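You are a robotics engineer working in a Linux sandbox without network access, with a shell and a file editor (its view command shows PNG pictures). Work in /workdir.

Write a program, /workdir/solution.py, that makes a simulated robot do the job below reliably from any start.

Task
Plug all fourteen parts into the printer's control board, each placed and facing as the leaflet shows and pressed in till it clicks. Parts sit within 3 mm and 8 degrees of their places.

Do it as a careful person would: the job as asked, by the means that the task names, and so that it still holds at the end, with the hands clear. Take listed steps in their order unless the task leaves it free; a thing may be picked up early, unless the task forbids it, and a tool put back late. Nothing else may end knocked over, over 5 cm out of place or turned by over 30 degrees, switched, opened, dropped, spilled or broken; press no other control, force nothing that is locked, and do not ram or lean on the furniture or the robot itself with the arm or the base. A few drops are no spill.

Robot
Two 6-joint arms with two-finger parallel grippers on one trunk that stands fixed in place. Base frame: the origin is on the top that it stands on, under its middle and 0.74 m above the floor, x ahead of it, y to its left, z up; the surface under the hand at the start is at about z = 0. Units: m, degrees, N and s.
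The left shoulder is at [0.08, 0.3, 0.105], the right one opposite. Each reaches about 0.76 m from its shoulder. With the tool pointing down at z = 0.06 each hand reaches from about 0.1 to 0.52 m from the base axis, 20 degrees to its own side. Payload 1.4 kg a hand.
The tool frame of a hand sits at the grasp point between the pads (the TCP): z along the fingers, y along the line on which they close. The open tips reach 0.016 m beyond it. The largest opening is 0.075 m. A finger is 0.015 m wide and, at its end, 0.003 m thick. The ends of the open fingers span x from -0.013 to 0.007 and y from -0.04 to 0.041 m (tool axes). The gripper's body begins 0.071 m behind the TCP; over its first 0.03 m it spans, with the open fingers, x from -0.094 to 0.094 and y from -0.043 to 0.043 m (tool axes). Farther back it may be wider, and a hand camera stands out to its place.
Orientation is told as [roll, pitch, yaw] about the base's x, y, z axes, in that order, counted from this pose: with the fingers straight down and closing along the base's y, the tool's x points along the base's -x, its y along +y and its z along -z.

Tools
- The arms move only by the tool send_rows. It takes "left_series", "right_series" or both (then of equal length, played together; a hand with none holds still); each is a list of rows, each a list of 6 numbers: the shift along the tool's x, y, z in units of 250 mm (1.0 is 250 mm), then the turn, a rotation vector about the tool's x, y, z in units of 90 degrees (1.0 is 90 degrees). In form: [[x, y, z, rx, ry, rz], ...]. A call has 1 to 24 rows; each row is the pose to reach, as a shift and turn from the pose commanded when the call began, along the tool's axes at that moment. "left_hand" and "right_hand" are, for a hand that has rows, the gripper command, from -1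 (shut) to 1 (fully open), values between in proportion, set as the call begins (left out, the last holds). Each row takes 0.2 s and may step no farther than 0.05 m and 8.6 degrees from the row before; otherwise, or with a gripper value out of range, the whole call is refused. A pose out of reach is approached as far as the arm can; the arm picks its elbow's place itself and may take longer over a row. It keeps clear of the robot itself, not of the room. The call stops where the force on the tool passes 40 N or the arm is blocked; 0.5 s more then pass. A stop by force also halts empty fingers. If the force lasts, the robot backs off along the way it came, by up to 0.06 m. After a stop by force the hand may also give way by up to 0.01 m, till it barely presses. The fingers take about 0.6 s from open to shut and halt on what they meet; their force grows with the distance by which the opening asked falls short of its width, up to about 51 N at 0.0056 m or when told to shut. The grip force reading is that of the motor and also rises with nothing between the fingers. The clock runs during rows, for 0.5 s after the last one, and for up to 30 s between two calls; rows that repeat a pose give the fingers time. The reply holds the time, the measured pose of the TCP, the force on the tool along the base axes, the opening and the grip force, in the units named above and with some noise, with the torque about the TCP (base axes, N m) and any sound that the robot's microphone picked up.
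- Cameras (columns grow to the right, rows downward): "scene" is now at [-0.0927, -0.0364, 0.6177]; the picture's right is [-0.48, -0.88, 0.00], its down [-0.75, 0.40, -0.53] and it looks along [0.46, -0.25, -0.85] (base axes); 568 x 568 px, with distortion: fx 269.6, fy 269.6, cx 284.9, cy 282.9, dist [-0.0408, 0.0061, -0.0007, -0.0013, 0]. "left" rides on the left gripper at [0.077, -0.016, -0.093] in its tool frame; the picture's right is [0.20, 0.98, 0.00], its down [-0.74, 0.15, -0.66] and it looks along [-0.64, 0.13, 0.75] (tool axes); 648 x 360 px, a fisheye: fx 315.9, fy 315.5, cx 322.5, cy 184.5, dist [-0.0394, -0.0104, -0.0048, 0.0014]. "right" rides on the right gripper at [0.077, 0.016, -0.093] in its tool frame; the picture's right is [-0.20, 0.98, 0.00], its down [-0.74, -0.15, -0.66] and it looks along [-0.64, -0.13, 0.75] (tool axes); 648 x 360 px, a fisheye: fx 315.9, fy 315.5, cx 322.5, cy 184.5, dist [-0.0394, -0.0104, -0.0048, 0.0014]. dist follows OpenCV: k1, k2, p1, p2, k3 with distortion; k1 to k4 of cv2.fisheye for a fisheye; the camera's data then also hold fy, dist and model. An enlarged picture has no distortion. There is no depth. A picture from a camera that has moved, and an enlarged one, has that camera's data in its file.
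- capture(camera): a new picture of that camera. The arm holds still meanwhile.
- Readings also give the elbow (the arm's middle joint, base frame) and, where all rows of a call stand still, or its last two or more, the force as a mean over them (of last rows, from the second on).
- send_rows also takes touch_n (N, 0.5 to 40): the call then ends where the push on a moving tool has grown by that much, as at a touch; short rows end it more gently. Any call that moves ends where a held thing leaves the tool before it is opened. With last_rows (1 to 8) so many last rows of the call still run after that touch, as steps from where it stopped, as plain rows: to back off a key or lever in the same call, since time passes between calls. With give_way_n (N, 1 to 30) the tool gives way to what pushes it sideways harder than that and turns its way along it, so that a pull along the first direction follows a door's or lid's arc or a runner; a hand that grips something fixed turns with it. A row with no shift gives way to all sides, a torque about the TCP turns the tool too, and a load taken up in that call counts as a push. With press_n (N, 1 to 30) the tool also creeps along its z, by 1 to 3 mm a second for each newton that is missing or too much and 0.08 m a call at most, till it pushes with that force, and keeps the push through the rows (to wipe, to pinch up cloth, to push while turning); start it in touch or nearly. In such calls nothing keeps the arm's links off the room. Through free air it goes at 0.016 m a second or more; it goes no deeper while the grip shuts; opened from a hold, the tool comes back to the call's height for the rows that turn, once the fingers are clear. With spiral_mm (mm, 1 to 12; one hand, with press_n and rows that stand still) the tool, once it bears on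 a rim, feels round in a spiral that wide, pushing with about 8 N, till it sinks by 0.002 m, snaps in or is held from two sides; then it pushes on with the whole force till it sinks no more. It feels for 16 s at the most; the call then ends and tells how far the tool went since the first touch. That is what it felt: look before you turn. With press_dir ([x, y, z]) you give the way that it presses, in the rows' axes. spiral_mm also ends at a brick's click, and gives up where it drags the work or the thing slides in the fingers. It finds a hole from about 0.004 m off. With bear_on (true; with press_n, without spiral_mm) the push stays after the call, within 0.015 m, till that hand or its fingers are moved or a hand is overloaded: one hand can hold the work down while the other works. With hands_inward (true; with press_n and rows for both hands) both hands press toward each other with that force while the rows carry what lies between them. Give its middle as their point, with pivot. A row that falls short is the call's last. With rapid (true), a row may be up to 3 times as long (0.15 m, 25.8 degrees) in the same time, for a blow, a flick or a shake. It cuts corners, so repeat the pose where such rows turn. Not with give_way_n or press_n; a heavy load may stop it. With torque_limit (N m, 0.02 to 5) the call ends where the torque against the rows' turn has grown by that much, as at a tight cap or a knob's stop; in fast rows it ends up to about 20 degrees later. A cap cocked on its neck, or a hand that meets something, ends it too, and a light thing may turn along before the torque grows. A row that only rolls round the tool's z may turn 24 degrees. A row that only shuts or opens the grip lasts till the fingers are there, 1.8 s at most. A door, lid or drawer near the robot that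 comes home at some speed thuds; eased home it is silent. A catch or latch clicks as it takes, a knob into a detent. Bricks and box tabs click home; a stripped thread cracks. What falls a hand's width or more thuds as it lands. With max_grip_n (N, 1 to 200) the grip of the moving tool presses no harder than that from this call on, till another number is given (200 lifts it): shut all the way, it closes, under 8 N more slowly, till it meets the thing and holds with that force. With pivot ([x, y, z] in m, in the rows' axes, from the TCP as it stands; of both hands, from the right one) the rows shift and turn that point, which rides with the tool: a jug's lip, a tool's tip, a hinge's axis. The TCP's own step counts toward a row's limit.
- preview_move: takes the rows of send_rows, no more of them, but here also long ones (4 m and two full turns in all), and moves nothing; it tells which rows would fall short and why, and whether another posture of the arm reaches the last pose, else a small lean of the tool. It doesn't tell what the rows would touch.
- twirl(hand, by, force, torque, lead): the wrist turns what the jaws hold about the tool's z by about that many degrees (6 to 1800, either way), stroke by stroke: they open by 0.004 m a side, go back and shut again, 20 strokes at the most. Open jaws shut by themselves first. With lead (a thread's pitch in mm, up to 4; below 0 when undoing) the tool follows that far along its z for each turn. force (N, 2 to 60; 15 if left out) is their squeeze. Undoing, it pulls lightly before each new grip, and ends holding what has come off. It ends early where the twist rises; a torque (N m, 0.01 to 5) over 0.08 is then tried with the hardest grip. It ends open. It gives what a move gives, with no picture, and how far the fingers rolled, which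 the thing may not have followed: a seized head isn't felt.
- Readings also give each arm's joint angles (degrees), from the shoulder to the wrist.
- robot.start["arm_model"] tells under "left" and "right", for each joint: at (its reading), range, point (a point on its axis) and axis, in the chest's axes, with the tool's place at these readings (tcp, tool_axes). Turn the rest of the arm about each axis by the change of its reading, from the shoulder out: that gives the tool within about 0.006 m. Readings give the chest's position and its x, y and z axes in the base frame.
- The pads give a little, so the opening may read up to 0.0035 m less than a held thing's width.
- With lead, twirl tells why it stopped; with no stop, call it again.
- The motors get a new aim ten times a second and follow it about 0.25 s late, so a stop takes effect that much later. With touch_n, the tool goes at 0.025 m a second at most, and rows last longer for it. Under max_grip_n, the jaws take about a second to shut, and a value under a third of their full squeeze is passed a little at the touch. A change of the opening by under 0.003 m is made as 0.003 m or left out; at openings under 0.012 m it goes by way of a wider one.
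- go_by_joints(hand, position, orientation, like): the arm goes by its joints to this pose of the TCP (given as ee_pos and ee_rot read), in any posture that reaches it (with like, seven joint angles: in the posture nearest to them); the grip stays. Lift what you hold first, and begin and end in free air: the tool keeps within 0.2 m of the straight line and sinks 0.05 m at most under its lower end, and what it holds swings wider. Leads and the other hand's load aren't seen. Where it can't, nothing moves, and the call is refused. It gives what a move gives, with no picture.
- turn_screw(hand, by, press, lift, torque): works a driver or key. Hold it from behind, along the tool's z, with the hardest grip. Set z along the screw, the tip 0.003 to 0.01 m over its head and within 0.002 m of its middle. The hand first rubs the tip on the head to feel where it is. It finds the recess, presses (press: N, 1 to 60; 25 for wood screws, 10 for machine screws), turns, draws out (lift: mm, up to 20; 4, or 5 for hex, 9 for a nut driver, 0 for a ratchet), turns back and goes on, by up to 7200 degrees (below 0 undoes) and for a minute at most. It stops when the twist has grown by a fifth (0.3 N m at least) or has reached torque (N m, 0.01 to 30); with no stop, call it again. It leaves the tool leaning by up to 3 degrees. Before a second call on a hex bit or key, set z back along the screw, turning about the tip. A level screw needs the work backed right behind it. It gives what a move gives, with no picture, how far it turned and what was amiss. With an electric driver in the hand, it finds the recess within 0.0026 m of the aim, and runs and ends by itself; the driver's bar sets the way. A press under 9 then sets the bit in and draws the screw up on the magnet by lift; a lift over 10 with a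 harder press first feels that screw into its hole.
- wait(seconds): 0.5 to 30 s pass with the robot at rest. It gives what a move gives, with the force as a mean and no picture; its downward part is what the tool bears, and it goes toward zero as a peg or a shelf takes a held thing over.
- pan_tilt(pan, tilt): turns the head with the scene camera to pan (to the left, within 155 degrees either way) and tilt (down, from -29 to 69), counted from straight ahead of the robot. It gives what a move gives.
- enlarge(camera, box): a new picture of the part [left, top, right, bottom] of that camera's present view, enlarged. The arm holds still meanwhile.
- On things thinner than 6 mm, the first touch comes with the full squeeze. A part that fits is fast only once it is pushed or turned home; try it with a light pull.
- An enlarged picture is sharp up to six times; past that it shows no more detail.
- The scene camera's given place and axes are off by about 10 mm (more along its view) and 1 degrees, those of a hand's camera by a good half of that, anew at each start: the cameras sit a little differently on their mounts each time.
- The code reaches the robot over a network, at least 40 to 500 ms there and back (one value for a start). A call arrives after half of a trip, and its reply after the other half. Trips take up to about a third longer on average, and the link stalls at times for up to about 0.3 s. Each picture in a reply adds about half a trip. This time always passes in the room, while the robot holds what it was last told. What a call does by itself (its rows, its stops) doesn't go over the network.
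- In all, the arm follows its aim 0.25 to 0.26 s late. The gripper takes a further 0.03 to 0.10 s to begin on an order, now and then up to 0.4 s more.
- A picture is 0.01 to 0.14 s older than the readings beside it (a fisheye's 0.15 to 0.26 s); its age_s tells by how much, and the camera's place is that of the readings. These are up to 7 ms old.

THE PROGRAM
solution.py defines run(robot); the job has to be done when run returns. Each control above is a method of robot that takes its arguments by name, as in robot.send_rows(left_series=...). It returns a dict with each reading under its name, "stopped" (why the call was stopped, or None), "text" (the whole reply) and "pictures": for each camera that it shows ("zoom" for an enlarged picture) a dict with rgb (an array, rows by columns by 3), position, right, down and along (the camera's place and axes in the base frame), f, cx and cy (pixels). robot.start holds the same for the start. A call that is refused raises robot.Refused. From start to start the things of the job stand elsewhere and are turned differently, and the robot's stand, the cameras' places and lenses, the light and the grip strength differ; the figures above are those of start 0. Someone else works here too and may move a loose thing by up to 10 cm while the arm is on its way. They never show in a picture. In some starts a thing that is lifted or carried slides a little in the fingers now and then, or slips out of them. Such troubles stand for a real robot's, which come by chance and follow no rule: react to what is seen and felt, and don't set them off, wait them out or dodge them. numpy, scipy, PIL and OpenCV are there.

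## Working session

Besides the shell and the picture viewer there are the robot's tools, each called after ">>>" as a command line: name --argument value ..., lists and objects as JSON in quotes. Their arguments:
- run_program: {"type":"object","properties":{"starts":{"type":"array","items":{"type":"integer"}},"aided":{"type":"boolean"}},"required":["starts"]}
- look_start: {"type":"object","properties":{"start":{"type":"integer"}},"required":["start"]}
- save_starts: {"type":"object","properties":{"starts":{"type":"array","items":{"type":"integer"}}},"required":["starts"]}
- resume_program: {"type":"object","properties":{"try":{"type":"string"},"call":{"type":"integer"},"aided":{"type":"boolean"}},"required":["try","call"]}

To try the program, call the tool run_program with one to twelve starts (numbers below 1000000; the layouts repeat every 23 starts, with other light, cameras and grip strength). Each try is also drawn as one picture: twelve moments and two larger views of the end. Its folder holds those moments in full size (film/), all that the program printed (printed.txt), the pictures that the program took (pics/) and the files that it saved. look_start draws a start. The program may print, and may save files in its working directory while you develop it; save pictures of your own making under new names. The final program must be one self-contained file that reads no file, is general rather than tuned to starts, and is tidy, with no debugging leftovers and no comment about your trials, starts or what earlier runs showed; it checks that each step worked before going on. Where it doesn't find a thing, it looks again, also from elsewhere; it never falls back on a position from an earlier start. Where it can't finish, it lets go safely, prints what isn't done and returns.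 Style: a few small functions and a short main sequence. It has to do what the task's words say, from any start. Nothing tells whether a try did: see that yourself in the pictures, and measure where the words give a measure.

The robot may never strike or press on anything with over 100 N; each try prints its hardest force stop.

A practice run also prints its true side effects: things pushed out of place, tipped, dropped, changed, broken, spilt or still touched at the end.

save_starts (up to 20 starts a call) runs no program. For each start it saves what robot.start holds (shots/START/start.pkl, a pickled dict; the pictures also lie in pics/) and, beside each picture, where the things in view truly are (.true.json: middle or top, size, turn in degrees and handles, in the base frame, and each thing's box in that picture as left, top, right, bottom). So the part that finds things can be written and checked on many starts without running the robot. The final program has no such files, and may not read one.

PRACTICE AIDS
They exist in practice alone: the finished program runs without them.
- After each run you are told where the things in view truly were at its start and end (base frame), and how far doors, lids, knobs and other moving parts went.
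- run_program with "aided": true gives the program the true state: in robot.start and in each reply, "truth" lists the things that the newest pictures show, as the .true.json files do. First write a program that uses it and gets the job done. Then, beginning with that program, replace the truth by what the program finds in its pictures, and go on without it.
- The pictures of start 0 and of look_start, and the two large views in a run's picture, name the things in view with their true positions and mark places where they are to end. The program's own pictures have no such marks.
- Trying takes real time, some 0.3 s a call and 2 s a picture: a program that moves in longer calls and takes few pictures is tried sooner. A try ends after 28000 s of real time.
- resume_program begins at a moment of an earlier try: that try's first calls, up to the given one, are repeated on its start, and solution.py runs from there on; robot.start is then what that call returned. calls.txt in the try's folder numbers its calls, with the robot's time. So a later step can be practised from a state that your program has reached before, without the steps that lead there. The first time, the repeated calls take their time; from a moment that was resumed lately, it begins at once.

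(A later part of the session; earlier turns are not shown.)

```bash
cd /workdir && ls -la src dev && wc -l src/* && cat src/a_geometry.py
```

```text
dev:
total 76692
drwxr-xr-x 2 agent agent     4096 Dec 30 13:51 .
drwxr-xr-x 9 agent agent     4096 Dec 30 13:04 ..
-rw-r--r-- 1 agent agent      386 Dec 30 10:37 a4.py
-rw-r--r-- 1 agent agent     1531 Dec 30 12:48 a5.py
-rw-r--r-- 1 agent agent      787 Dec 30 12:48 a6.py
-rw-r--r-- 1 agent agent     4864 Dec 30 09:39 base.py
-rw-r--r-- 1 agent agent     5313 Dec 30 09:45 board.pkl
-rwxr-xr-x 1 agent agent      119 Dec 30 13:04 build.sh
-rw-r--r-- 1 agent agent    34362 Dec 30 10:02 c008.pkl
-rw-r--r-- 1 agent agent    15489 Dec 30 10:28 c008b.pkl
-rw-r--r-- 1 agent agent     1006 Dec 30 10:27 col1.py
-rw-r--r-- 1 agent agent     1158 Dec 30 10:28 col2.py
-rw-r--r-- 1 agent agent     1571 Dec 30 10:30 col3.py
-rw-r--r-- 1 agent agent  7349533 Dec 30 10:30 cols.pkl
-rw-r--r-- 1 agent agent     1454 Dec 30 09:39 e1.py
-rw-r--r-- 1 agent agent     2596 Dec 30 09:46 e2.py
-rw-r--r-- 1 agent agent     1408 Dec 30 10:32 e3.py
-rw-r--r-- 1 agent agent      902 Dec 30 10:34 e4.py
-rw-r--r-- 1 agent agent     1512 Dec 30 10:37 e5.py
-rw-r--r-- 1 agent agent     1646 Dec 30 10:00 fing0.py
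-rw-r--r-- 1 agent agent     1675 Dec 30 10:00 fing1.py
-rw-r--r-- 1 agent agent     1150 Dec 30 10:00 finger.pkl
-rw-r--r-- 1 agent agent     2167 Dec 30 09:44 fitboard.py
-rw-r--r-- 1 agent agent     2942 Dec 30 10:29 fitparts.py
-rw-r--r-- 1 agent agent     4538 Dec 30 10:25 fitworld.py
-rw-r--r-- 1 agent agent     8328 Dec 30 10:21 geo.py
-rw-r--r-- 1 agent agent     6561 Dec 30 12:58 hooks.py
-rw-r--r-- 1 agent agent      702 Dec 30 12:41 hooks0.py
-rw-r--r-- 1 agent agent      941 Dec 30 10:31 k1.py
-rw-r--r-- 1 agent agent      492 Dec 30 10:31 k2.py
-rw-r--r-- 1 agent agent     2039 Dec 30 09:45 kerr.py
-rw-r--r-- 1 agent agent     1759 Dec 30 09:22 kin.py
-rw-r--r-- 1 agent agent      902 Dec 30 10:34 kin2.py
-rw-r--r-- 1 agent agent     1644 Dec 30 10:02 kmodel.py
-rw-r--r-- 1 agent agent      817 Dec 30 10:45 lib.py
-rw-r--r-- 1 agent agent     2771 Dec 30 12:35 mock.py
-rw-r--r-- 1 agent agent      658 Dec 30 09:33 mont.py
-rw-r--r-- 1 agent agent     2432 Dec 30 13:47 p1.py
-rw-r--r-- 1 agent agent     1028 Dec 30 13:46 p2.py
-rw-r--r-- 1 agent agent      608 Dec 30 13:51 p3.py
-rw-r--r-- 1 agent agent 70608426 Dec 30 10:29 parts.pkl
-rw-r--r-- 1 agent agent     2813 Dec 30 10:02 parts0.py
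-rw-r--r-- 1 agent agent      667 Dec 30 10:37 pl.py
-rw-r--r-- 1 agent agent     1293 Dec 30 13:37 runlog.py
-rw-r--r-- 1 agent agent     1269 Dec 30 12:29 s1.py
-rw-r--r-- 1 agent agent     3994 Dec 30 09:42 sfm.pkl
-rw-r--r-- 1 agent agent     3419 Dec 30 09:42 sfm.py
-rw-r--r-- 1 agent agent     3962 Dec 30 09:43 sfm2.pkl
-rw-r--r-- 1 agent agent     1463 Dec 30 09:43 sfm2.py
-rw-r--r-- 1 agent agent      378 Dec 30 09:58 show.py
-rw-r--r-- 1 agent agent      237 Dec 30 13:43 sub.py
-rw-r--r-- 1 agent agent     9194 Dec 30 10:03 t1.pkl
-rw-r--r-- 1 agent agent      907 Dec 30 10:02 t1.py
-rw-r--r-- 1 agent agent     1065 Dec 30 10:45 t2.py
-rw-r--r-- 1 agent agent      591 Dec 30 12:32 t3.py
-rw-r--r-- 1 agent agent      297 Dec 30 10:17 v1.py
-rw-r--r-- 1 agent agent      371 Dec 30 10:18 v2.py
-rw-r--r-- 1 agent agent      386 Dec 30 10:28 v3.py
-rw-r--r-- 1 agent agent     7431 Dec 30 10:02 vis.py
-rw-r--r-- 1 agent agent      363 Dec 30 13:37 w1.py
-rw-r--r-- 1 agent agent     1414 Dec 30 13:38 w2.py
-rw-r--r-- 1 agent agent      878 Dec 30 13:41 w3.py
-rw-r--r-- 1 agent agent    70230 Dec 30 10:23 world.pkl
-rw-r--r-- 1 agent agent     3393 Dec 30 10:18 world0.py
-rw-r--r-- 1 agent agent    65994 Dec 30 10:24 world1.pkl
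-rw-r--r-- 1 agent agent    70156 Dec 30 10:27 world2.pkl
-rw-r--r-- 1 agent agent     4964 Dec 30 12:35 x1.py
-rw-r--r-- 1 agent agent     3002 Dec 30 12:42 x2.py
-rw-r--r-- 1 agent agent     1125 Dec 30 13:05 x3.py

src:
total 80
drwxr-xr-x 2 agent agent  4096 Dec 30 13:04 .
drwxr-xr-x 9 agent agent  4096 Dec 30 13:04 ..
-rw-r--r-- 1 agent agent 13968 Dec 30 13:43 a_geometry.py
-rw-r--r-- 1 agent agent 13317 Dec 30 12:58 b_vision.py
-rw-r--r-- 1 agent agent  3300 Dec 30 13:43 c_room.py
-rw-r--r-- 1 agent agent 10333 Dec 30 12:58 d_arm.py
-rw-r--r-- 1 agent agent  9526 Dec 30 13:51 e_plan.py
-rw-r--r-- 1 agent agent  6717 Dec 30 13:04 f_look.py
-rw-r--r-- 1 agent agent  2645 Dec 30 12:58 g_job.py
  303 src/a_geometry.py
  248 src/b_vision.py
   61 src/c_room.py
  209 src/d_arm.py
  160 src/e_plan.py
  138 src/f_look.py
   69 src/g_job.py
 1188 total
"""Plug the fourteen parts into the printer's control board.

Lengths are in mm. The world frame lies on the table under the middle of the board's case,
with x away from the robot. A part's frame lies under its middle, with its front toward -y.
"""
from collections import Counter, namedtuple
from contextlib import suppress
from functools import cache
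from itertools import product

import cv2
import numpy as np
from scipy.optimize import least_squares
from scipy.spatial import ConvexHull


# ---------------------------------------------------------------- geometry

SIGNS = np.array(list(product((-1, 1), repeat=3)))
CORNERS = list(product((-1, 1), repeat=2))
UP = np.array([0, 0, 1.0])
DOWN = np.diag([-1.0, 1.0, -1.0])
DEGREE = np.radians(1)
UNITS = np.repeat([1, DEGREE], 3)
norm = np.linalg.norm


def unit(v):
    return v / (norm(v, axis=-1, keepdims=True) + 1e-12)


def pose(R=np.eye(3), p=(0, 0, 0)):
    T = np.eye(4)
    T[:3, :3], T[:3, 3] = R, p
    return T


def shift(p):
    return pose(p=p)


def inv(T):
    return pose(T[:3, :3].T, -T[:3, :3].T @ T[:3, 3])


def place(T, points):
    return points @ T[:3, :3].T + T[:3, 3]


def turn(vector):
    return cv2.Rodrigues(np.array(vector, float))[0]


def spin(axis, degrees):
    return turn(np.eye(3)[axis] * np.radians(degrees))


def turn_of(T):
    return cv2.Rodrigues(np.array(T[:3, :3]))[0].ravel()


def angle(A, B):
    return np.degrees(np.arccos(np.clip(((A[:3, :3] * B[:3, :3]).sum() - 1) / 2, -1, 1)))


def nudge(x, about=np.zeros(3)):
    """The pose that turns by x[3:] about a point and shifts by x[:3]."""
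    R = turn(x[3:])
    return pose(R, about - R @ about + x[:3])


def offset(T, about=np.zeros(3)):
    """The inverse of nudge."""
    return np.r_[place(T, about) - about, turn_of(T)]


def facing(z):
    x = unit(np.cross([0, 1, 0] if abs(unit(z)[1]) < 0.95 else [1, 0, 0], z))
    return np.stack([x, np.cross(unit(z), x), unit(z)], 1)


def grid(*axes):
    return np.stack(np.meshgrid(*axes, indexing="ij"), -1).reshape(-1, len(axes)).astype(float)


# ---------------------------------------------------------------- colours

# The streak that each colour makes in (log red/green, log blue/green), and its width.
HUES = dict(
    mat=((-0.26, 0.21), (-0.33, 0.28), 0.035), grey=((0, 0.01), (-0.01, -0.05), 0.05),
    pcb=((-0.22, -0.11), (-0.55, -0.3), 0.045), green=((-0.45, -0.35), (-0.95, -0.72), 0.05),
    blue=((-0.3, 0.48), (-0.7, 0.95), 0.12), purple=((0.2, 0.5), (0.6, 1.1), 0.13),
    yellow=((0.08, -0.38), (0.3, -1.9), 0.08), orange=((0.45, -0.15), (0.8, -1.15), 0.1),
    red=((0.75, 0.02), (1.5, 0.2), 0.11), pink=((0.6, 0.24), (1.05, 0.42), 0.07),
    teal=((-0.5, 0.05), (-1.6, 0.03), 0.07))
COLOURS = list(HUES) + ["black", "white", "steel", "gold", "air"]
CODE = {name: k for k, name in enumerate(COLOURS)}


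def chroma(rgb):
    logs = np.log(rgb + 6)
    return np.stack([logs[..., 0] - logs[..., 1], logs[..., 2] - logs[..., 1]], -1)


@cache
def colour_table():
    cells = grid(np.arange(-2, 2, 0.025), np.arange(-2, 2, 0.025), np.arange(1, 17) ** 2)
    ab, top = cells[:, :2] + 0.0125, cells[:, 2]
    odds = []
    for first, last, width in HUES.values():
        along = np.subtract(last, first)
        near = first + np.clip((ab - first) @ along / (along @ along), 0, 1)[:, None] * along
        var = width ** 2 + (2 / (top + 6)) ** 2
        odds.append((1 + ((ab - near) ** 2).sum(1) / var / 5) ** -3.5 / var ** 0.5 / (var ** 0.5 + norm(along) / 4))
    p = dict(zip(HUES, odds / np.sum(odds, 0)))
    grey, dark = p["grey"], np.clip((40 - top) / 20, 0, 1)
    p.update(black=np.maximum(dark, grey * np.clip((160 - top) / 60, 0, 1)), grey=np.maximum(grey, dark),
             white=grey * np.clip((top - 25) / 40, 0, 1), steel=np.maximum(grey, 0.25),
             gold=np.maximum(p["yellow"], 0.4 * np.maximum(grey, dark)),
             air=np.maximum(dark, p["mat"] + p["pcb"] + grey))
    return np.stack([p[name] for name in COLOURS], -1).astype(np.float32).reshape(160, 160, 16, -1)


def likeness(rgb):
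    """How well, from 0 to 1, each pixel goes with each of COLOURS."""
    ab = np.clip(chroma(rgb) * 40 + 80, 0, 159).astype(int)
    level = np.clip(np.sqrt(rgb.max(-1)) - 0.5, 0, 15).astype(int)
    return colour_table()[ab[..., 0], ab[..., 1], level]


def white_balance(rgb):
    """The gains that make the room, which is mostly grey, neutral."""
    pixels = cv2.GaussianBlur(rgb.astype(np.float32), (0, 0), 1.5).reshape(-1, 3)
    ab = chroma(pixels[(pixels.max(1) > 50) & (pixels.max(1) < 245)])
    grey = np.array([0.03, -0.06])
    for reach in (0.2, 0.2, 0.12, 0.08, 0.05):
        grey = np.median(ab[norm(ab - grey, axis=1) < reach], 0)
    return np.exp([-grey[0], 0, -grey[1]]).astype(np.float32)


# ---------------------------------------------------------------- shapes

class Shape:
    """Coloured convex solids, with points along their edges."""

    def __init__(self, solids, step=1.0):
        planes, points, along = [], [], []
        for _, v in solids:
            faces = ConvexHull(v).equations
            faces = faces[np.unique(faces.round(5) + 0.0, axis=0, return_index=True)[1]]
            planes.append(faces)
            on = (abs(v @ faces[:, :3].T + faces[:, 3]) < 1e-4).astype(int)
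            for i, j in zip(*np.nonzero(np.triu(on @ on.T >= 2, 1))):
                length = norm(v[j] - v[i])
                n = round(length / (step if length < 100 else 2 * step))
                points += [v[i] + (v[j] - v[i]) * (k + 0.5) / n for k in range(n)]
                along += [(v[j] - v[i]) / length] * n
        most = np.arange(max(map(len, planes)))
        self.planes = np.array([p[most % len(p)] for p in planes], np.float32)
        self.points, self.along = np.array(points), np.array(along)
        self.colour = np.array([CODE[c] for c, _ in solids] + [CODE["air"]])
        self.corners = [v for _, v in solids]
        self.bounds = np.array([(v.min(0), v.max(0)) for v in self.corners])
        self.size = self.bounds[:, 1].max(0) - self.bounds[:, 0].min(0)
        self.centre = self.bounds[:, 0].min(0) + self.size / 2
        self.radius = norm(self.size) / 2

    def cast(self, eye, rays):
        """The colour, distance and normal of what each ray meets first."""
        middle = self.bounds.mean(1) - eye
        ball = (np.diff(self.bounds, axis=1)[:, 0] ** 2).sum(1) / 4
        r, k = np.nonzero((middle ** 2).sum(1) - (rays @ middle.T) ** 2 < ball)
        slope = np.einsum("ijk,ik->ij", self.planes[k, :, :3], rays[r].astype(np.float32)) + 1e-12
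        t = -(self.planes[..., :3] @ eye.astype(np.float32) + self.planes[..., 3])[k] / slope
        entry = np.where(slope < 0, t, -np.inf)
        near = entry.max(1)
        hit = np.nonzero((near > 0) & (near <= np.where(slope > 0, t, np.inf).min(1)))[0]
        hit = hit[np.argsort(-near[hit])]
        solid, far, normal = np.full(len(rays), -1), np.full(len(rays), np.inf), np.zeros((len(rays), 3))
        solid[r[hit]], far[r[hit]] = k[hit], near[hit]
        normal[r[hit]] = self.planes[k[hit], entry[hit].argmax(1), :3]
        return self.colour[solid], far, normal


def block(colour, x, y, z0, z1, sx, sy, bevel=0):
    half = np.array([sx, sy, z1 - z0]) / 2
    insets = bevel * (1 - np.eye(3)) if bevel else [0]
    return colour, np.vstack([SIGNS * (half - inset) for inset in insets]) + (x, y, (z0 + z1) / 2)


def rounded(colour, x, y, z0, z1, sx, sy, r):
    return colour, np.array([(x + a * (sx / 2 - r + r * np.cos(t)), y + b * (sy / 2 - r + r * np.sin(t)), z)
                             for a, b in CORNERS for t in np.radians([0, 30, 60, 90]) for z in (z0, z1)])


def disc(colour, x, y, z0, z1, r, n=12):
    return colour, np.array([(x + r * np.cos(t), y + r * np.sin(t), z)
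                             for t in np.arange(n) * 2 * np.pi / n for z in (z0, z1)])


def wall(colour, x, y, z0, z1, axis, inner, length):
    """A socket's wall with its lead-in; inner is the signed place of its inner face."""
    profile = [(0, z0), (2.4, z0), (2.4, z1), (1.2, z1), (0, z1 - 2)]
    v = np.array([(inner + np.sign(inner) * a, b, z) for a, z in profile for b in (-length / 2, length / 2)])
    return colour, v[:, [axis, 1 - axis, 2]] + (x, y, 0)


def socket(colour, x, y, z0, z1, sx, sy, front=None):
    a, b = sx / 2 + 0.5, sy / 2 + 0.5
    return [wall(front or colour, x, y, z0, z1, 0, -a, 2 * b + 4.8), wall(colour, x, y, z0, z1, 0, a, 2 * b + 4.8),
            wall(colour, x, y, z0, z1, 1, -b, 2 * a), wall(colour, x, y, z0, z1, 1, b, 2 * a),
            block("grey", x, y, z0, z0 + 0.3, 2 * a, 2 * b)]


class Kind(Shape):
    """A kind of part: its own colour, its symmetry, how deep it plugs in, its shape and what the fingers feel."""

    def __init__(self, name, mark, folds, depth, solids, body=None):
        super().__init__(solids)
        self.body = np.array(body or self.bounds)
        self.name, self.mark, self.depth = name, CODE[mark], depth
        self.turns = [pose(spin(2, 360 * k / folds)) for k in range(folds)]
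        self.colours = np.unique(self.colour[:-1])


def fuse(colour):
    return Kind(colour + " fuse", colour, 2, 7, [
        block(colour, 0, 0, 6.4, 17, 18.6, 4.9, 0.6), block(colour, 0, 0, 16.4, 18.9, 19.2, 5.5, 0.6),
        *[block("steel", x, 0, 0, 6.4, 5.3, 0.7) for x in (-4.7, 4.7)]])


DRIVER = Kind("stepper driver", "blue", 1, 6, [
    block("purple", 0, 0, 8.5, 10.1, 14.8, 20.3), block("yellow", 0, -8.65, 8.5, 12.5, 14.8, 3.1, 0.3),
    block("blue", 0, 1.1, 10.1, 13.1, 13.8, 13.7),
    *[block("blue", 3.1 * k, 1.1, 12.8, 24, 1.1, 13.7) for k in range(-2, 3)],
    *[block("black", x, 0, 6, 8.5, 2.2, 20.3) for x in (-6.35, 6.35)],
    *[block("gold", x, 2.54 * (k - 3.5), 0, 6, 0.7, 0.7) for x in (-6.35, 6.35) for k in range(8)]])
RELAY = Kind("heater relay", "orange", 2, 7, [
    block("orange", 0, 0, 5.8, 30.2, 16, 23.2, 1), block("black", 0, 0, 4.8, 7, 16, 23, 0.3),
    *[block("gold", 4.9 * a, 7 * b, 0, 4.8, 0.6, 4.9) for a, b in CORNERS]])
FUSES = [fuse(colour) for colour in ("red", "blue", "yellow")]
FAN = Kind("board fan", "black", 4, 5.5, [
    rounded("black", 0, 0, 0, 10, 40, 40, 3), disc("white", 0, 0, 5, 10.2, 6.5, 16)])
TERMINAL = Kind("terminal block", "green", 1, 7, [
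    block("green", 0, 0, 0, 18, 22, 14, 1),
    *[disc("steel", 5.15 * (k - 1.5), 0, 17, 18.6, 2, 8) for k in range(4)],
    *[block("black", 5.15 * (k - 1.5), -7, 9, 14.6, 3.8, 0.3) for k in range(4)]])
CARD = Kind("wireless card", "teal", 1, 7, [
    block("black", 0, 0, 0, 8, 24, 5.8, 0.4), block("teal", 0, 0, 8, 34, 24, 1.6),
    block("steel", 0, -1.7, 10.5, 24.5, 16, 2.2, 0.5)], [[(-12, -3, 0), (12, 3, 34)]])
STICK = Kind("firmware stick", "pink", 2, 10, [
    rounded("pink", 0, 0, 12, 42, 18, 9, 3), block("steel", 0, 0, 0, 12, 12, 4.5)])

MAT, PCB = 8, 23.5
# The leaflet's steps in their order: the part, and its place on the board.
STEPS = [(kind, pose(spin(2, -90), (x, y, PCB + z))) for kind, x, y, z in [
    *[(DRIVER, 42, 76 - 30 * k, 0) for k in range(5)], (RELAY, 42, -81, 0),
    *[(kind, -3, 78 - 36 * k, 0) for k, kind in enumerate(FUSES)], (FAN, -3, -56, 9.4),
    (TERMINAL, -47, 72, 0), (TERMINAL, -47, 26, 0), (CARD, -47, -22, 0), (STICK, -47, -72, 0)]]
# The floors of the holders that keep the thin parts upright.
SLOTS = [(15, 170 + 45 * k, 9.9) for k in range(3)]
STOCK = [(kind, pose(spin(2, -90), at)) for kind, at in
         [(CARD, (10, -170, 9.9)), (STICK, (-45, -170, 9.9)), (FAN, (10, -255, 15))]]
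HOLDERS = {CARD: [(10, -170, 9.9)], STICK: [*SLOTS, (-45, -170, 9.9)], **{kind: SLOTS for kind in FUSES}}


def bench_solids():
    """The mat with the case, the empty board, the foam strip and the holders."""
    solids = [rounded("mat", 40, 0, 6.5, MAT, 279.6, 659.6, 11), block("pcb", 0, 0, PCB - 1.6, PCB, 136, 200),
              block("grey", 0, 0, MAT, 11, 147, 211), block("grey", 75.3, 219, MAT, 13, 40, 180),
              block("grey", -3, -56, PCB, PCB + 1.7, 19.3, 19.3)]
    for s in (-1, 1):
        solids += [block("grey", 74.5 * s, 0, MAT, PCB + 3, 3.2, 204),
                   block("grey", 0, 106.5 * s, MAT, PCB + 3, 140, 3.2)]
    plugs = {DRIVER: ("black", 20.3, 15), RELAY: ("black", 23, 16), TERMINAL: ("green", 14, 22),
             CARD: ("black", 5.8, 24), STICK: ("steel", 4.5, 12),
             **{kind: (COLOURS[kind.mark], 5.4, 19) for kind in FUSES}}
    for kind, seat in STEPS:
        if kind is not FAN:
            colour, sx, sy = plugs[kind]
            solids += socket(colour, *seat[:2, 3], PCB, PCB + kind.depth, sx, sy, "yellow" if kind is DRIVER else None)
    solids += [disc("steel", 63, 61 - 30 * k, PCB, PCB + 5.4, 3.1) for k in range(5)]
    for a, b in CORNERS:
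        solids += [block("white", -3 + 17.9 * a, -56 + 17.9 * b, PCB, PCB + 9.4, 9.8, 9.8),
                   wall("white", -3, -56 + 17.4 * b, PCB + 9.4, PCB + 14.9, 0, 20.5 * a, 10.9),
                   wall("white", -3 + 17.4 * a, -56, PCB + 9.4, PCB + 14.9, 1, 20.5 * b, 10.9)]
    for x, y, top, sx, sy in [*[(15, 170 + 45 * k, 17, 5.6, 19.4) for k in range(3)],
                              (10, -170, 16.5, 6.2, 24.2), (-45, -170, 19.3, 4.7, 12.2)]:
        solids += socket("white", x, y, 9.6, top, sx, sy) + [block("white", x, y, MAT, 9.6, sx + 15.8, sy + 15.8)]
    return solids + [block("white", 10 + x, -255, MAT, 15, 5, 30) for x in (-12, 12)]


BENCH = Shape(bench_solids(), 3)
# A finger's sections: z, near x, far x, the set-back of its inner face, its thickness.
FINGER = np.array([(15.7, 5.3, -5.6, 0, 2.8), (4.1, 5.3, -15.9, 0, 5), (-11.5, 5.8, -29, 0.8, 7.7),
                   (-35.3, 6.4, -50.1, 2.3, 17.5), (-55.6, 9.3, -71.7, 3.8, 24)])


@cache
def fingers(opening):
    rings = [[[(x, side * (opening / 2 + y), z) for x in (near, far) for y in (inner, outer)]
              for z, near, far, inner, outer in FINGER] for side in (-1, 1)]
    return Shape([("black", np.vstack(ring[k:k + 2])) for ring in rings for k in range(4)], 1.5)
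```

```bash
cd /workdir && cat src/b_vision.py
```

```text
# ---------------------------------------------------------------- pictures

class Picture:
    """A picture, its camera's pose in the world, and the known shapes that it may show."""

    def __init__(self, data, gains, camera=None, things=()):
        self.rgb = cv2.GaussianBlur(data["rgb"].astype(np.float32), (0, 0), 0.7) * gains
        self.size = np.array(self.rgb.shape[1::-1])
        self.f = np.array([data["f"], data.get("fy", data["f"])])
        self.middle = np.array([data["cx"], data["cy"]])
        self.dist, self.fisheye = data.get("dist"), data.get("model") == "fisheye"
        u, _, vt = np.linalg.svd(np.array([data["right"], data["down"], data["along"]]).T)
        self.told = pose(u @ vt, np.array(data["position"]) * 1000)
        self.camera, self.things = self.told if camera is None else camera, list(things)

    def project(self, points, camera=None):
        X = place(inv(self.camera if camera is None else camera), points)
        xy, k = X[..., :2], self.dist
        if self.fisheye:
            t = np.arctan2(norm(xy, axis=-1, keepdims=True), X[..., 2:])
            xy = unit(xy) * t * np.polyval([*k[3::-1], 1], np.minimum(t * t, 1.7))
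        else:
            xy = xy / np.maximum(X[..., 2:], 1e-3)
            if k is not None:
                r2 = np.minimum((xy * xy).sum(-1, keepdims=True), 4)
                xy = xy * (1 + r2 * (k[0] + r2 * k[1]) + 2 * (xy @ [k[3], k[2]])[..., None]) + r2 * [k[3], k[2]]
        return xy * self.f + self.middle

    def holds(self, uv):
        """Which pixels lie in the picture, and in a fisheye's bright circle."""
        inside = ((uv > 2) & (uv < self.size - 3)).all(-1)
        return inside & (norm((uv - self.middle) / self.f, axis=-1) < 0.95) if self.fisheye else inside

    def read(self, uv):
        flat = uv.reshape(-1, uv.shape[-2], 2).astype(np.float32)
        rgb = cv2.remap(self.rgb, flat, None, cv2.INTER_LINEAR, borderMode=cv2.BORDER_REPLICATE)
        return rgb.reshape(uv.shape[:-1] + (3,))

    def behind(self, points):
        """The known colour along the ray through each point, and the distance of what can hide a part."""
        eye = self.camera[:3, 3]
        rays, colour = unit(points - eye), np.full(len(points), CODE["grey"])
        depth, cover = np.full((2, len(points)), np.inf)
        for shape, T in self.things:
            c, far, _ = shape.cast(place(inv(T), eye), rays @ T[:3, :3])
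            colour, depth = np.where(far < depth, c, colour), np.minimum(far, depth)
            cover = np.where(np.isin(c, (CODE["mat"], CODE["pcb"])), cover, np.minimum(far, cover))
        return colour, cover

    def box(self, centre, radius):
        """The square of the picture that holds a ball."""
        half = np.clip(radius * self.f[0] / norm(centre - self.camera[:3, 3]), 50, self.size.min() / 2)
        middle = np.clip(self.project(centre), half, self.size - half)
        return [round(v) for v in (*middle - half, *middle + half)]


def outline(picture, shape, T):
    """The shape's edge points that show, with the way across each edge and the colours to both sides."""
    eye = place(inv(T), picture.camera[:3, 3])
    k = np.nonzero(picture.holds(picture.project(place(T, shape.points))))[0]
    ray = shape.points[k] - eye
    across, far = unit(np.cross(shape.along[k], ray)), norm(ray, axis=1)
    (ca, da, na), (cb, db, nb) = (shape.cast(eye, unit(ray + s * across)) for s in (0.15, -0.15))
    ok = (abs(np.minimum(da, db) - far) < 0.9) & ((ca != cb) | ((na * nb).sum(1) < 0.8))
    k, across, far, ca, cb = k[ok], across[ok], far[ok], ca[ok], cb[ok]
    for s in (-0.4, 0.4):
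        ok = picture.behind(place(T, shape.points[k] + s * across))[1] > far - 0.5
        k, across, far, ca, cb = k[ok], across[ok], far[ok], ca[ok], cb[ok]
    return k, across, ca, cb


def edge_terms(picture, shape, T, edges, reach):
    """Look up to reach mm across each edge for it: the normal equations of the pose, and the share found."""
    k, across, ca, cb = edges
    pins = (ca == CODE["gold"]) | (cb == CODE["gold"])
    pixel = norm(place(T, shape.centre) - picture.camera[:3, 3]) / picture.f[0]
    use = (ca != cb) & ~pins if reach > 0.7 or pixel > 0.4 else np.ones(len(k), bool)
    if use.sum() < 5:
        return np.zeros((6, 6)), np.zeros(6), 0
    P, across, along, ca, cb = shape.points[k[use]], across[use], shape.along[k[use]], ca[use], cb[use]
    uv = picture.project(place(T, P))
    G = np.stack([picture.project(place(T, P + e)) - uv for e in np.eye(3) / 100], -1) * 100
    t = unit((G @ along[..., None])[..., 0])
    n = t[:, ::-1] * [1, -1]
    scale = ((G @ across[..., None])[..., 0] * n).sum(1)
    n, scale = n * np.sign(scale)[:, None], abs(scale) + 1e-6
    span = np.maximum(reach * scale, 1.8)[:, None]
    step = np.maximum(span / 10, 0.7)
    at = np.arange(-13, 14) * step
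    line = sum(picture.read((uv + t * step * s)[:, None] + n[:, None] * at[..., None]) for s in (-1, 0, 1)) / 3
    jump = norm(line[:, 3:-1] - line[:, 1:-3], axis=2) / (line[:, 3:-1] + line[:, 1:-3] + 40).mean(2)
    like, rows, at = likeness(line), np.arange(len(P)), at[:, 3:-3]
    a, b = like[rows, :, ca], like[rows, :, cb]
    a, b = np.where((ca == CODE["air"])[:, None], np.maximum(a, 1 - b), a), np.where(
        (cb == CODE["air"])[:, None], np.maximum(b, 1 - a), b)
    fits = (np.maximum(a[:, 5:-1], a[:, 6:]) + 0.03) * (np.maximum(b[:, 1:-5], b[:, :-6]) + 0.03)
    peaks = (jump[:, 1:-1] >= jump[:, 2:]) & (jump[:, 1:-1] > jump[:, :-2]) & (abs(at) <= span + 0.1)
    score = np.sqrt(jump[:, 1:-1]) * peaks * fits * np.exp(-1.4 * (at / span) ** 2)
    j = score.argmax(1)
    g0, g1, g2 = jump[rows, j], jump[rows, j + 1], jump[rows, j + 2]
    found = np.minimum(g1 / 0.15, 1) * np.minimum(fits[rows, j] * 2, 1) * (score[rows, j] > 0)
    miss = (at[rows, j] + step[:, 0] * np.clip((g0 - g2) / np.minimum(g0 - 2 * g1 + g2, -1e-6), -1, 1) / 2) / scale
    found /= 1 + (miss / np.maximum(0.5 / scale, 0.3 * reach)) ** 2
    J = np.einsum("ij,ijk->ik", n, G) / scale[:, None]
    J = np.hstack([J, np.cross(P - shape.centre, J)])
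    w = found / np.maximum(0.4 + reach / 2, 1.5 / scale) ** 2
    return J.T @ (J * w[:, None]), J.T @ (w * miss), found.mean()


def fit(pictures, shape, T, reaches, doubt=(4, 30)):
    """Fit a pose to the edges; doubt is that of T, in mm and degrees. Returns pose, information and match."""
    start, prior = T, np.diag((np.repeat(doubt, 6 // len(doubt)) * UNITS) ** -2.0)
    for reach in reaches:
        edges = [outline(p, shape, T) for p in pictures]
        for _ in range(3):
            A, b, match = map(sum, zip(*[edge_terms(p, shape, T, e, reach) for p, e in zip(pictures, edges)]))
            pull = prior @ offset(inv(T) @ start, shape.centre)
            T = T @ nudge(1.2 * np.linalg.solve(A + 2 * prior, b + pull), shape.centre)
    return T, A, match / len(pictures)


def evidence(picture, kind, centre, n, cell):
    """On a grid that faces the camera: how much more each pixel goes with the part than with what lies behind."""
    axes = facing(centre - picture.camera[:3, 3])
    side = (np.arange(n) - (n - 1) / 2) * cell
    points = centre + grid(side, side)[:, ::-1] @ axes[:, :2].T
    uv = picture.project(points)
    like = likeness(picture.read(uv.reshape(n, n, 2))).reshape(n * n, -1)
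    colour, cover = picture.behind(points)
    other = np.maximum(like[np.arange(n * n), colour], 0.3 * like[:, -1])
    odds = np.log(like[:, kind.colours] + 0.03) - np.log(other[:, None] + 0.06)
    return axes, points, odds * picture.holds(uv)[:, None], cover


def rate(pictures, kind, T):
    """The evidence for the part at this pose and the area that shows of it, in mm2 a picture."""
    total, cell = np.zeros(2), kind.radius / 32
    for picture in pictures:
        _, points, odds, cover = evidence(picture, kind, place(T, kind.centre), 66, cell)
        eye = picture.camera[:3, 3]
        colour, far, _ = kind.cast(place(inv(T), eye), unit(points - eye) @ T[:3, :3])
        shows = (colour[:, None] == kind.colours) & (far < cover + 0.5)[:, None]
        total += (odds * shows).sum(), shows.sum()
    return total * cell ** 2 / len(pictures)


CELLS = 24


@cache
def templates(kind):
    """The part's colours as seen from all round."""
    k = np.arange(300) + 0.5
    z, a = 1 - k / 150, k * np.pi * (3 - 5 ** 0.5)
    views = np.array([facing(d) for d in np.stack([np.cos(a) * np.sqrt(1 - z * z), np.sin(a) * np.sqrt(1 - z * z), z], 1)])
    side = (np.arange(2 * CELLS) - CELLS + 0.5) * kind.radius / CELLS
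    rays = unit(grid([200], side, side)[:, ::-1])
    masks = [kind.cast(kind.centre - 200 * view[:, 2], rays @ view.T)[0][:, None] == kind.colours for view in views]
    return views, np.reshape(masks, (300, CELLS, 2, CELLS, 2, -1)).mean((2, 4), np.float32).reshape(300, -1)


def guesses(picture, kind, centre, within, count):
    """The poses near a point whose templates go best with the picture."""
    views, masks = templates(kind)
    cell = 2 * kind.radius / CELLS
    slack = int(np.ceil(within / cell))
    n = CELLS + 2 * slack
    wide = int(n * 1.42) + 2
    axes, _, odds, cover = evidence(picture, kind, centre, 2 * wide, cell / 2)
    odds *= (cover > norm(centre - picture.camera[:3, 3]) - 5)[:, None]
    odds = odds.reshape(wide, 2, wide, 2, -1).mean((1, 3), np.float32)
    cells = grid(range(n), range(n))[:, ::-1].reshape(n, n, 2) - (n - 1) / 2
    scores = []
    for roll in range(0, 360, 10):
        uv = (cells @ spin(2, roll)[:2, :2].T + (wide - 1) / 2).astype(np.float32)
        windows = np.lib.stride_tricks.sliding_window_view(cv2.remap(odds, uv, None, 1), (CELLS, CELLS), (0, 1))
        scores.append(windows.transpose(0, 1, 3, 4, 2).reshape(-1, masks.shape[1]) @ masks.T)
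    scores, poses = np.array(scores), []
    for k in np.argsort(-scores.max(1).ravel())[:1500]:
        roll, view = divmod(k, len(views))
        rolled = axes @ spin(2, 10 * roll)
        R = rolled @ views[view].T
        if all(angle(R, T @ y) > 30 for T in poses for y in kind.turns):
            down, right = divmod(scores[roll, :, view].argmax(), 2 * slack + 1)
            poses.append(pose(R, centre + rolled[:, :2] @ [right - slack, down - slack] * cell - R @ kind.centre))
            if len(poses) == count:
                break
    return poses


def best_poses(pictures, kind, poses):
    """Fit each pose; the results as (evidence, area, pose), the best first."""
    rough = [fit(pictures, kind, T, (2.5, 1.5))[0] for T in poses]
    rough.sort(key=lambda T: -rate(pictures, kind, T)[0])
    fine = [fit(pictures, kind, T, (1.2, 0.6, 0.4))[0] for T in rough[:4]]
    return sorted([(*rate(pictures, kind, T), T) for T in fine], key=lambda result: -result[0])


def slide_bench(picture, steps):
    """Correct the camera's pose by sliding and turning the mat's and the board's colours over the picture."""
    points = grid(np.arange(-125, 210, 14), np.arange(-355, 360, 14), [MAT])
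    points[(abs(points[:, :2]) < (76, 108)).all(1), 2] = PCB
    colour = BENCH.cast(np.array([0, 0, 3000.0]), unit(points - (0, 0, 3000)))[0]
    mat, board = np.where(colour == CODE["mat"], 1, -1), np.where(colour == CODE["pcb"], 2, -1)
    like = cv2.GaussianBlur(likeness(picture.rgb)[..., [CODE["mat"], CODE["pcb"]]], (0, 0), 2)

    def score(camera):
        uv = picture.project(points, camera)
        ok = picture.holds(uv)
        seen = like[uv[ok, 1].astype(int), uv[ok, 0].astype(int)]
        return seen[:, 0] @ mat[ok] + seen[:, 1] @ board[ok]

    for step in steps:
        moves = grid(*[np.arange(-3, 4)] * 2, np.arange(-2, 3)) * step
        picture.camera = max((pose(spin(2, a / max(5, step / 2)), (x, y, 0)) @ picture.camera for x, y, a in moves), key=score)


def register(pictures, reaches, doubt):
    """Correct the pose of the pictures' camera by the bench's edges. Returns information and match."""
    T, information, match = fit(pictures, BENCH, np.eye(4), reaches, doubt)
    for picture in pictures:
        picture.camera = inv(T) @ picture.camera
    return information, match


def spot(picture, kind, points):
    """The parts of a kind that show near these points, 2 mm apart on a level: their (evidence, area, pose)."""
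    uv = picture.project(points)
    marked = (likeness(picture.read(uv))[..., kind.mark] > 0.5) & picture.holds(uv)
    if marked.any():
        known = picture.behind(points[marked])[0]
        marked[marked] = known == CODE["mat"] if kind is FAN else known != kind.mark
    width, found = int(kind.radius * 0.6) | 1, []
    amount = cv2.GaussianBlur(marked.astype(np.float32), (0, 0), width / 3)
    while amount.max() > (0.5 if kind is FAN else 0.15) and len(found) < 9:
        centre = points[np.unravel_index(amount.argmax(), amount.shape)]
        amount[norm(points - centre, axis=-1) < kind.radius * 1.2] = 0
        found.append(best_poses([picture], kind, guesses(picture, kind, centre, 9, 2))[0])
    return found


def crossing(pictures, points):
    """The point nearest to the rays from each picture's camera through its point."""
    rays = [unit(point - picture.camera[:3, 3]) for picture, point in zip(pictures, points)]
    across = [np.eye(3) * 1.005 - np.outer(ray, ray) for ray in rays]
    return np.linalg.solve(sum(across), sum(A @ point for A, point in zip(across, points)))
```

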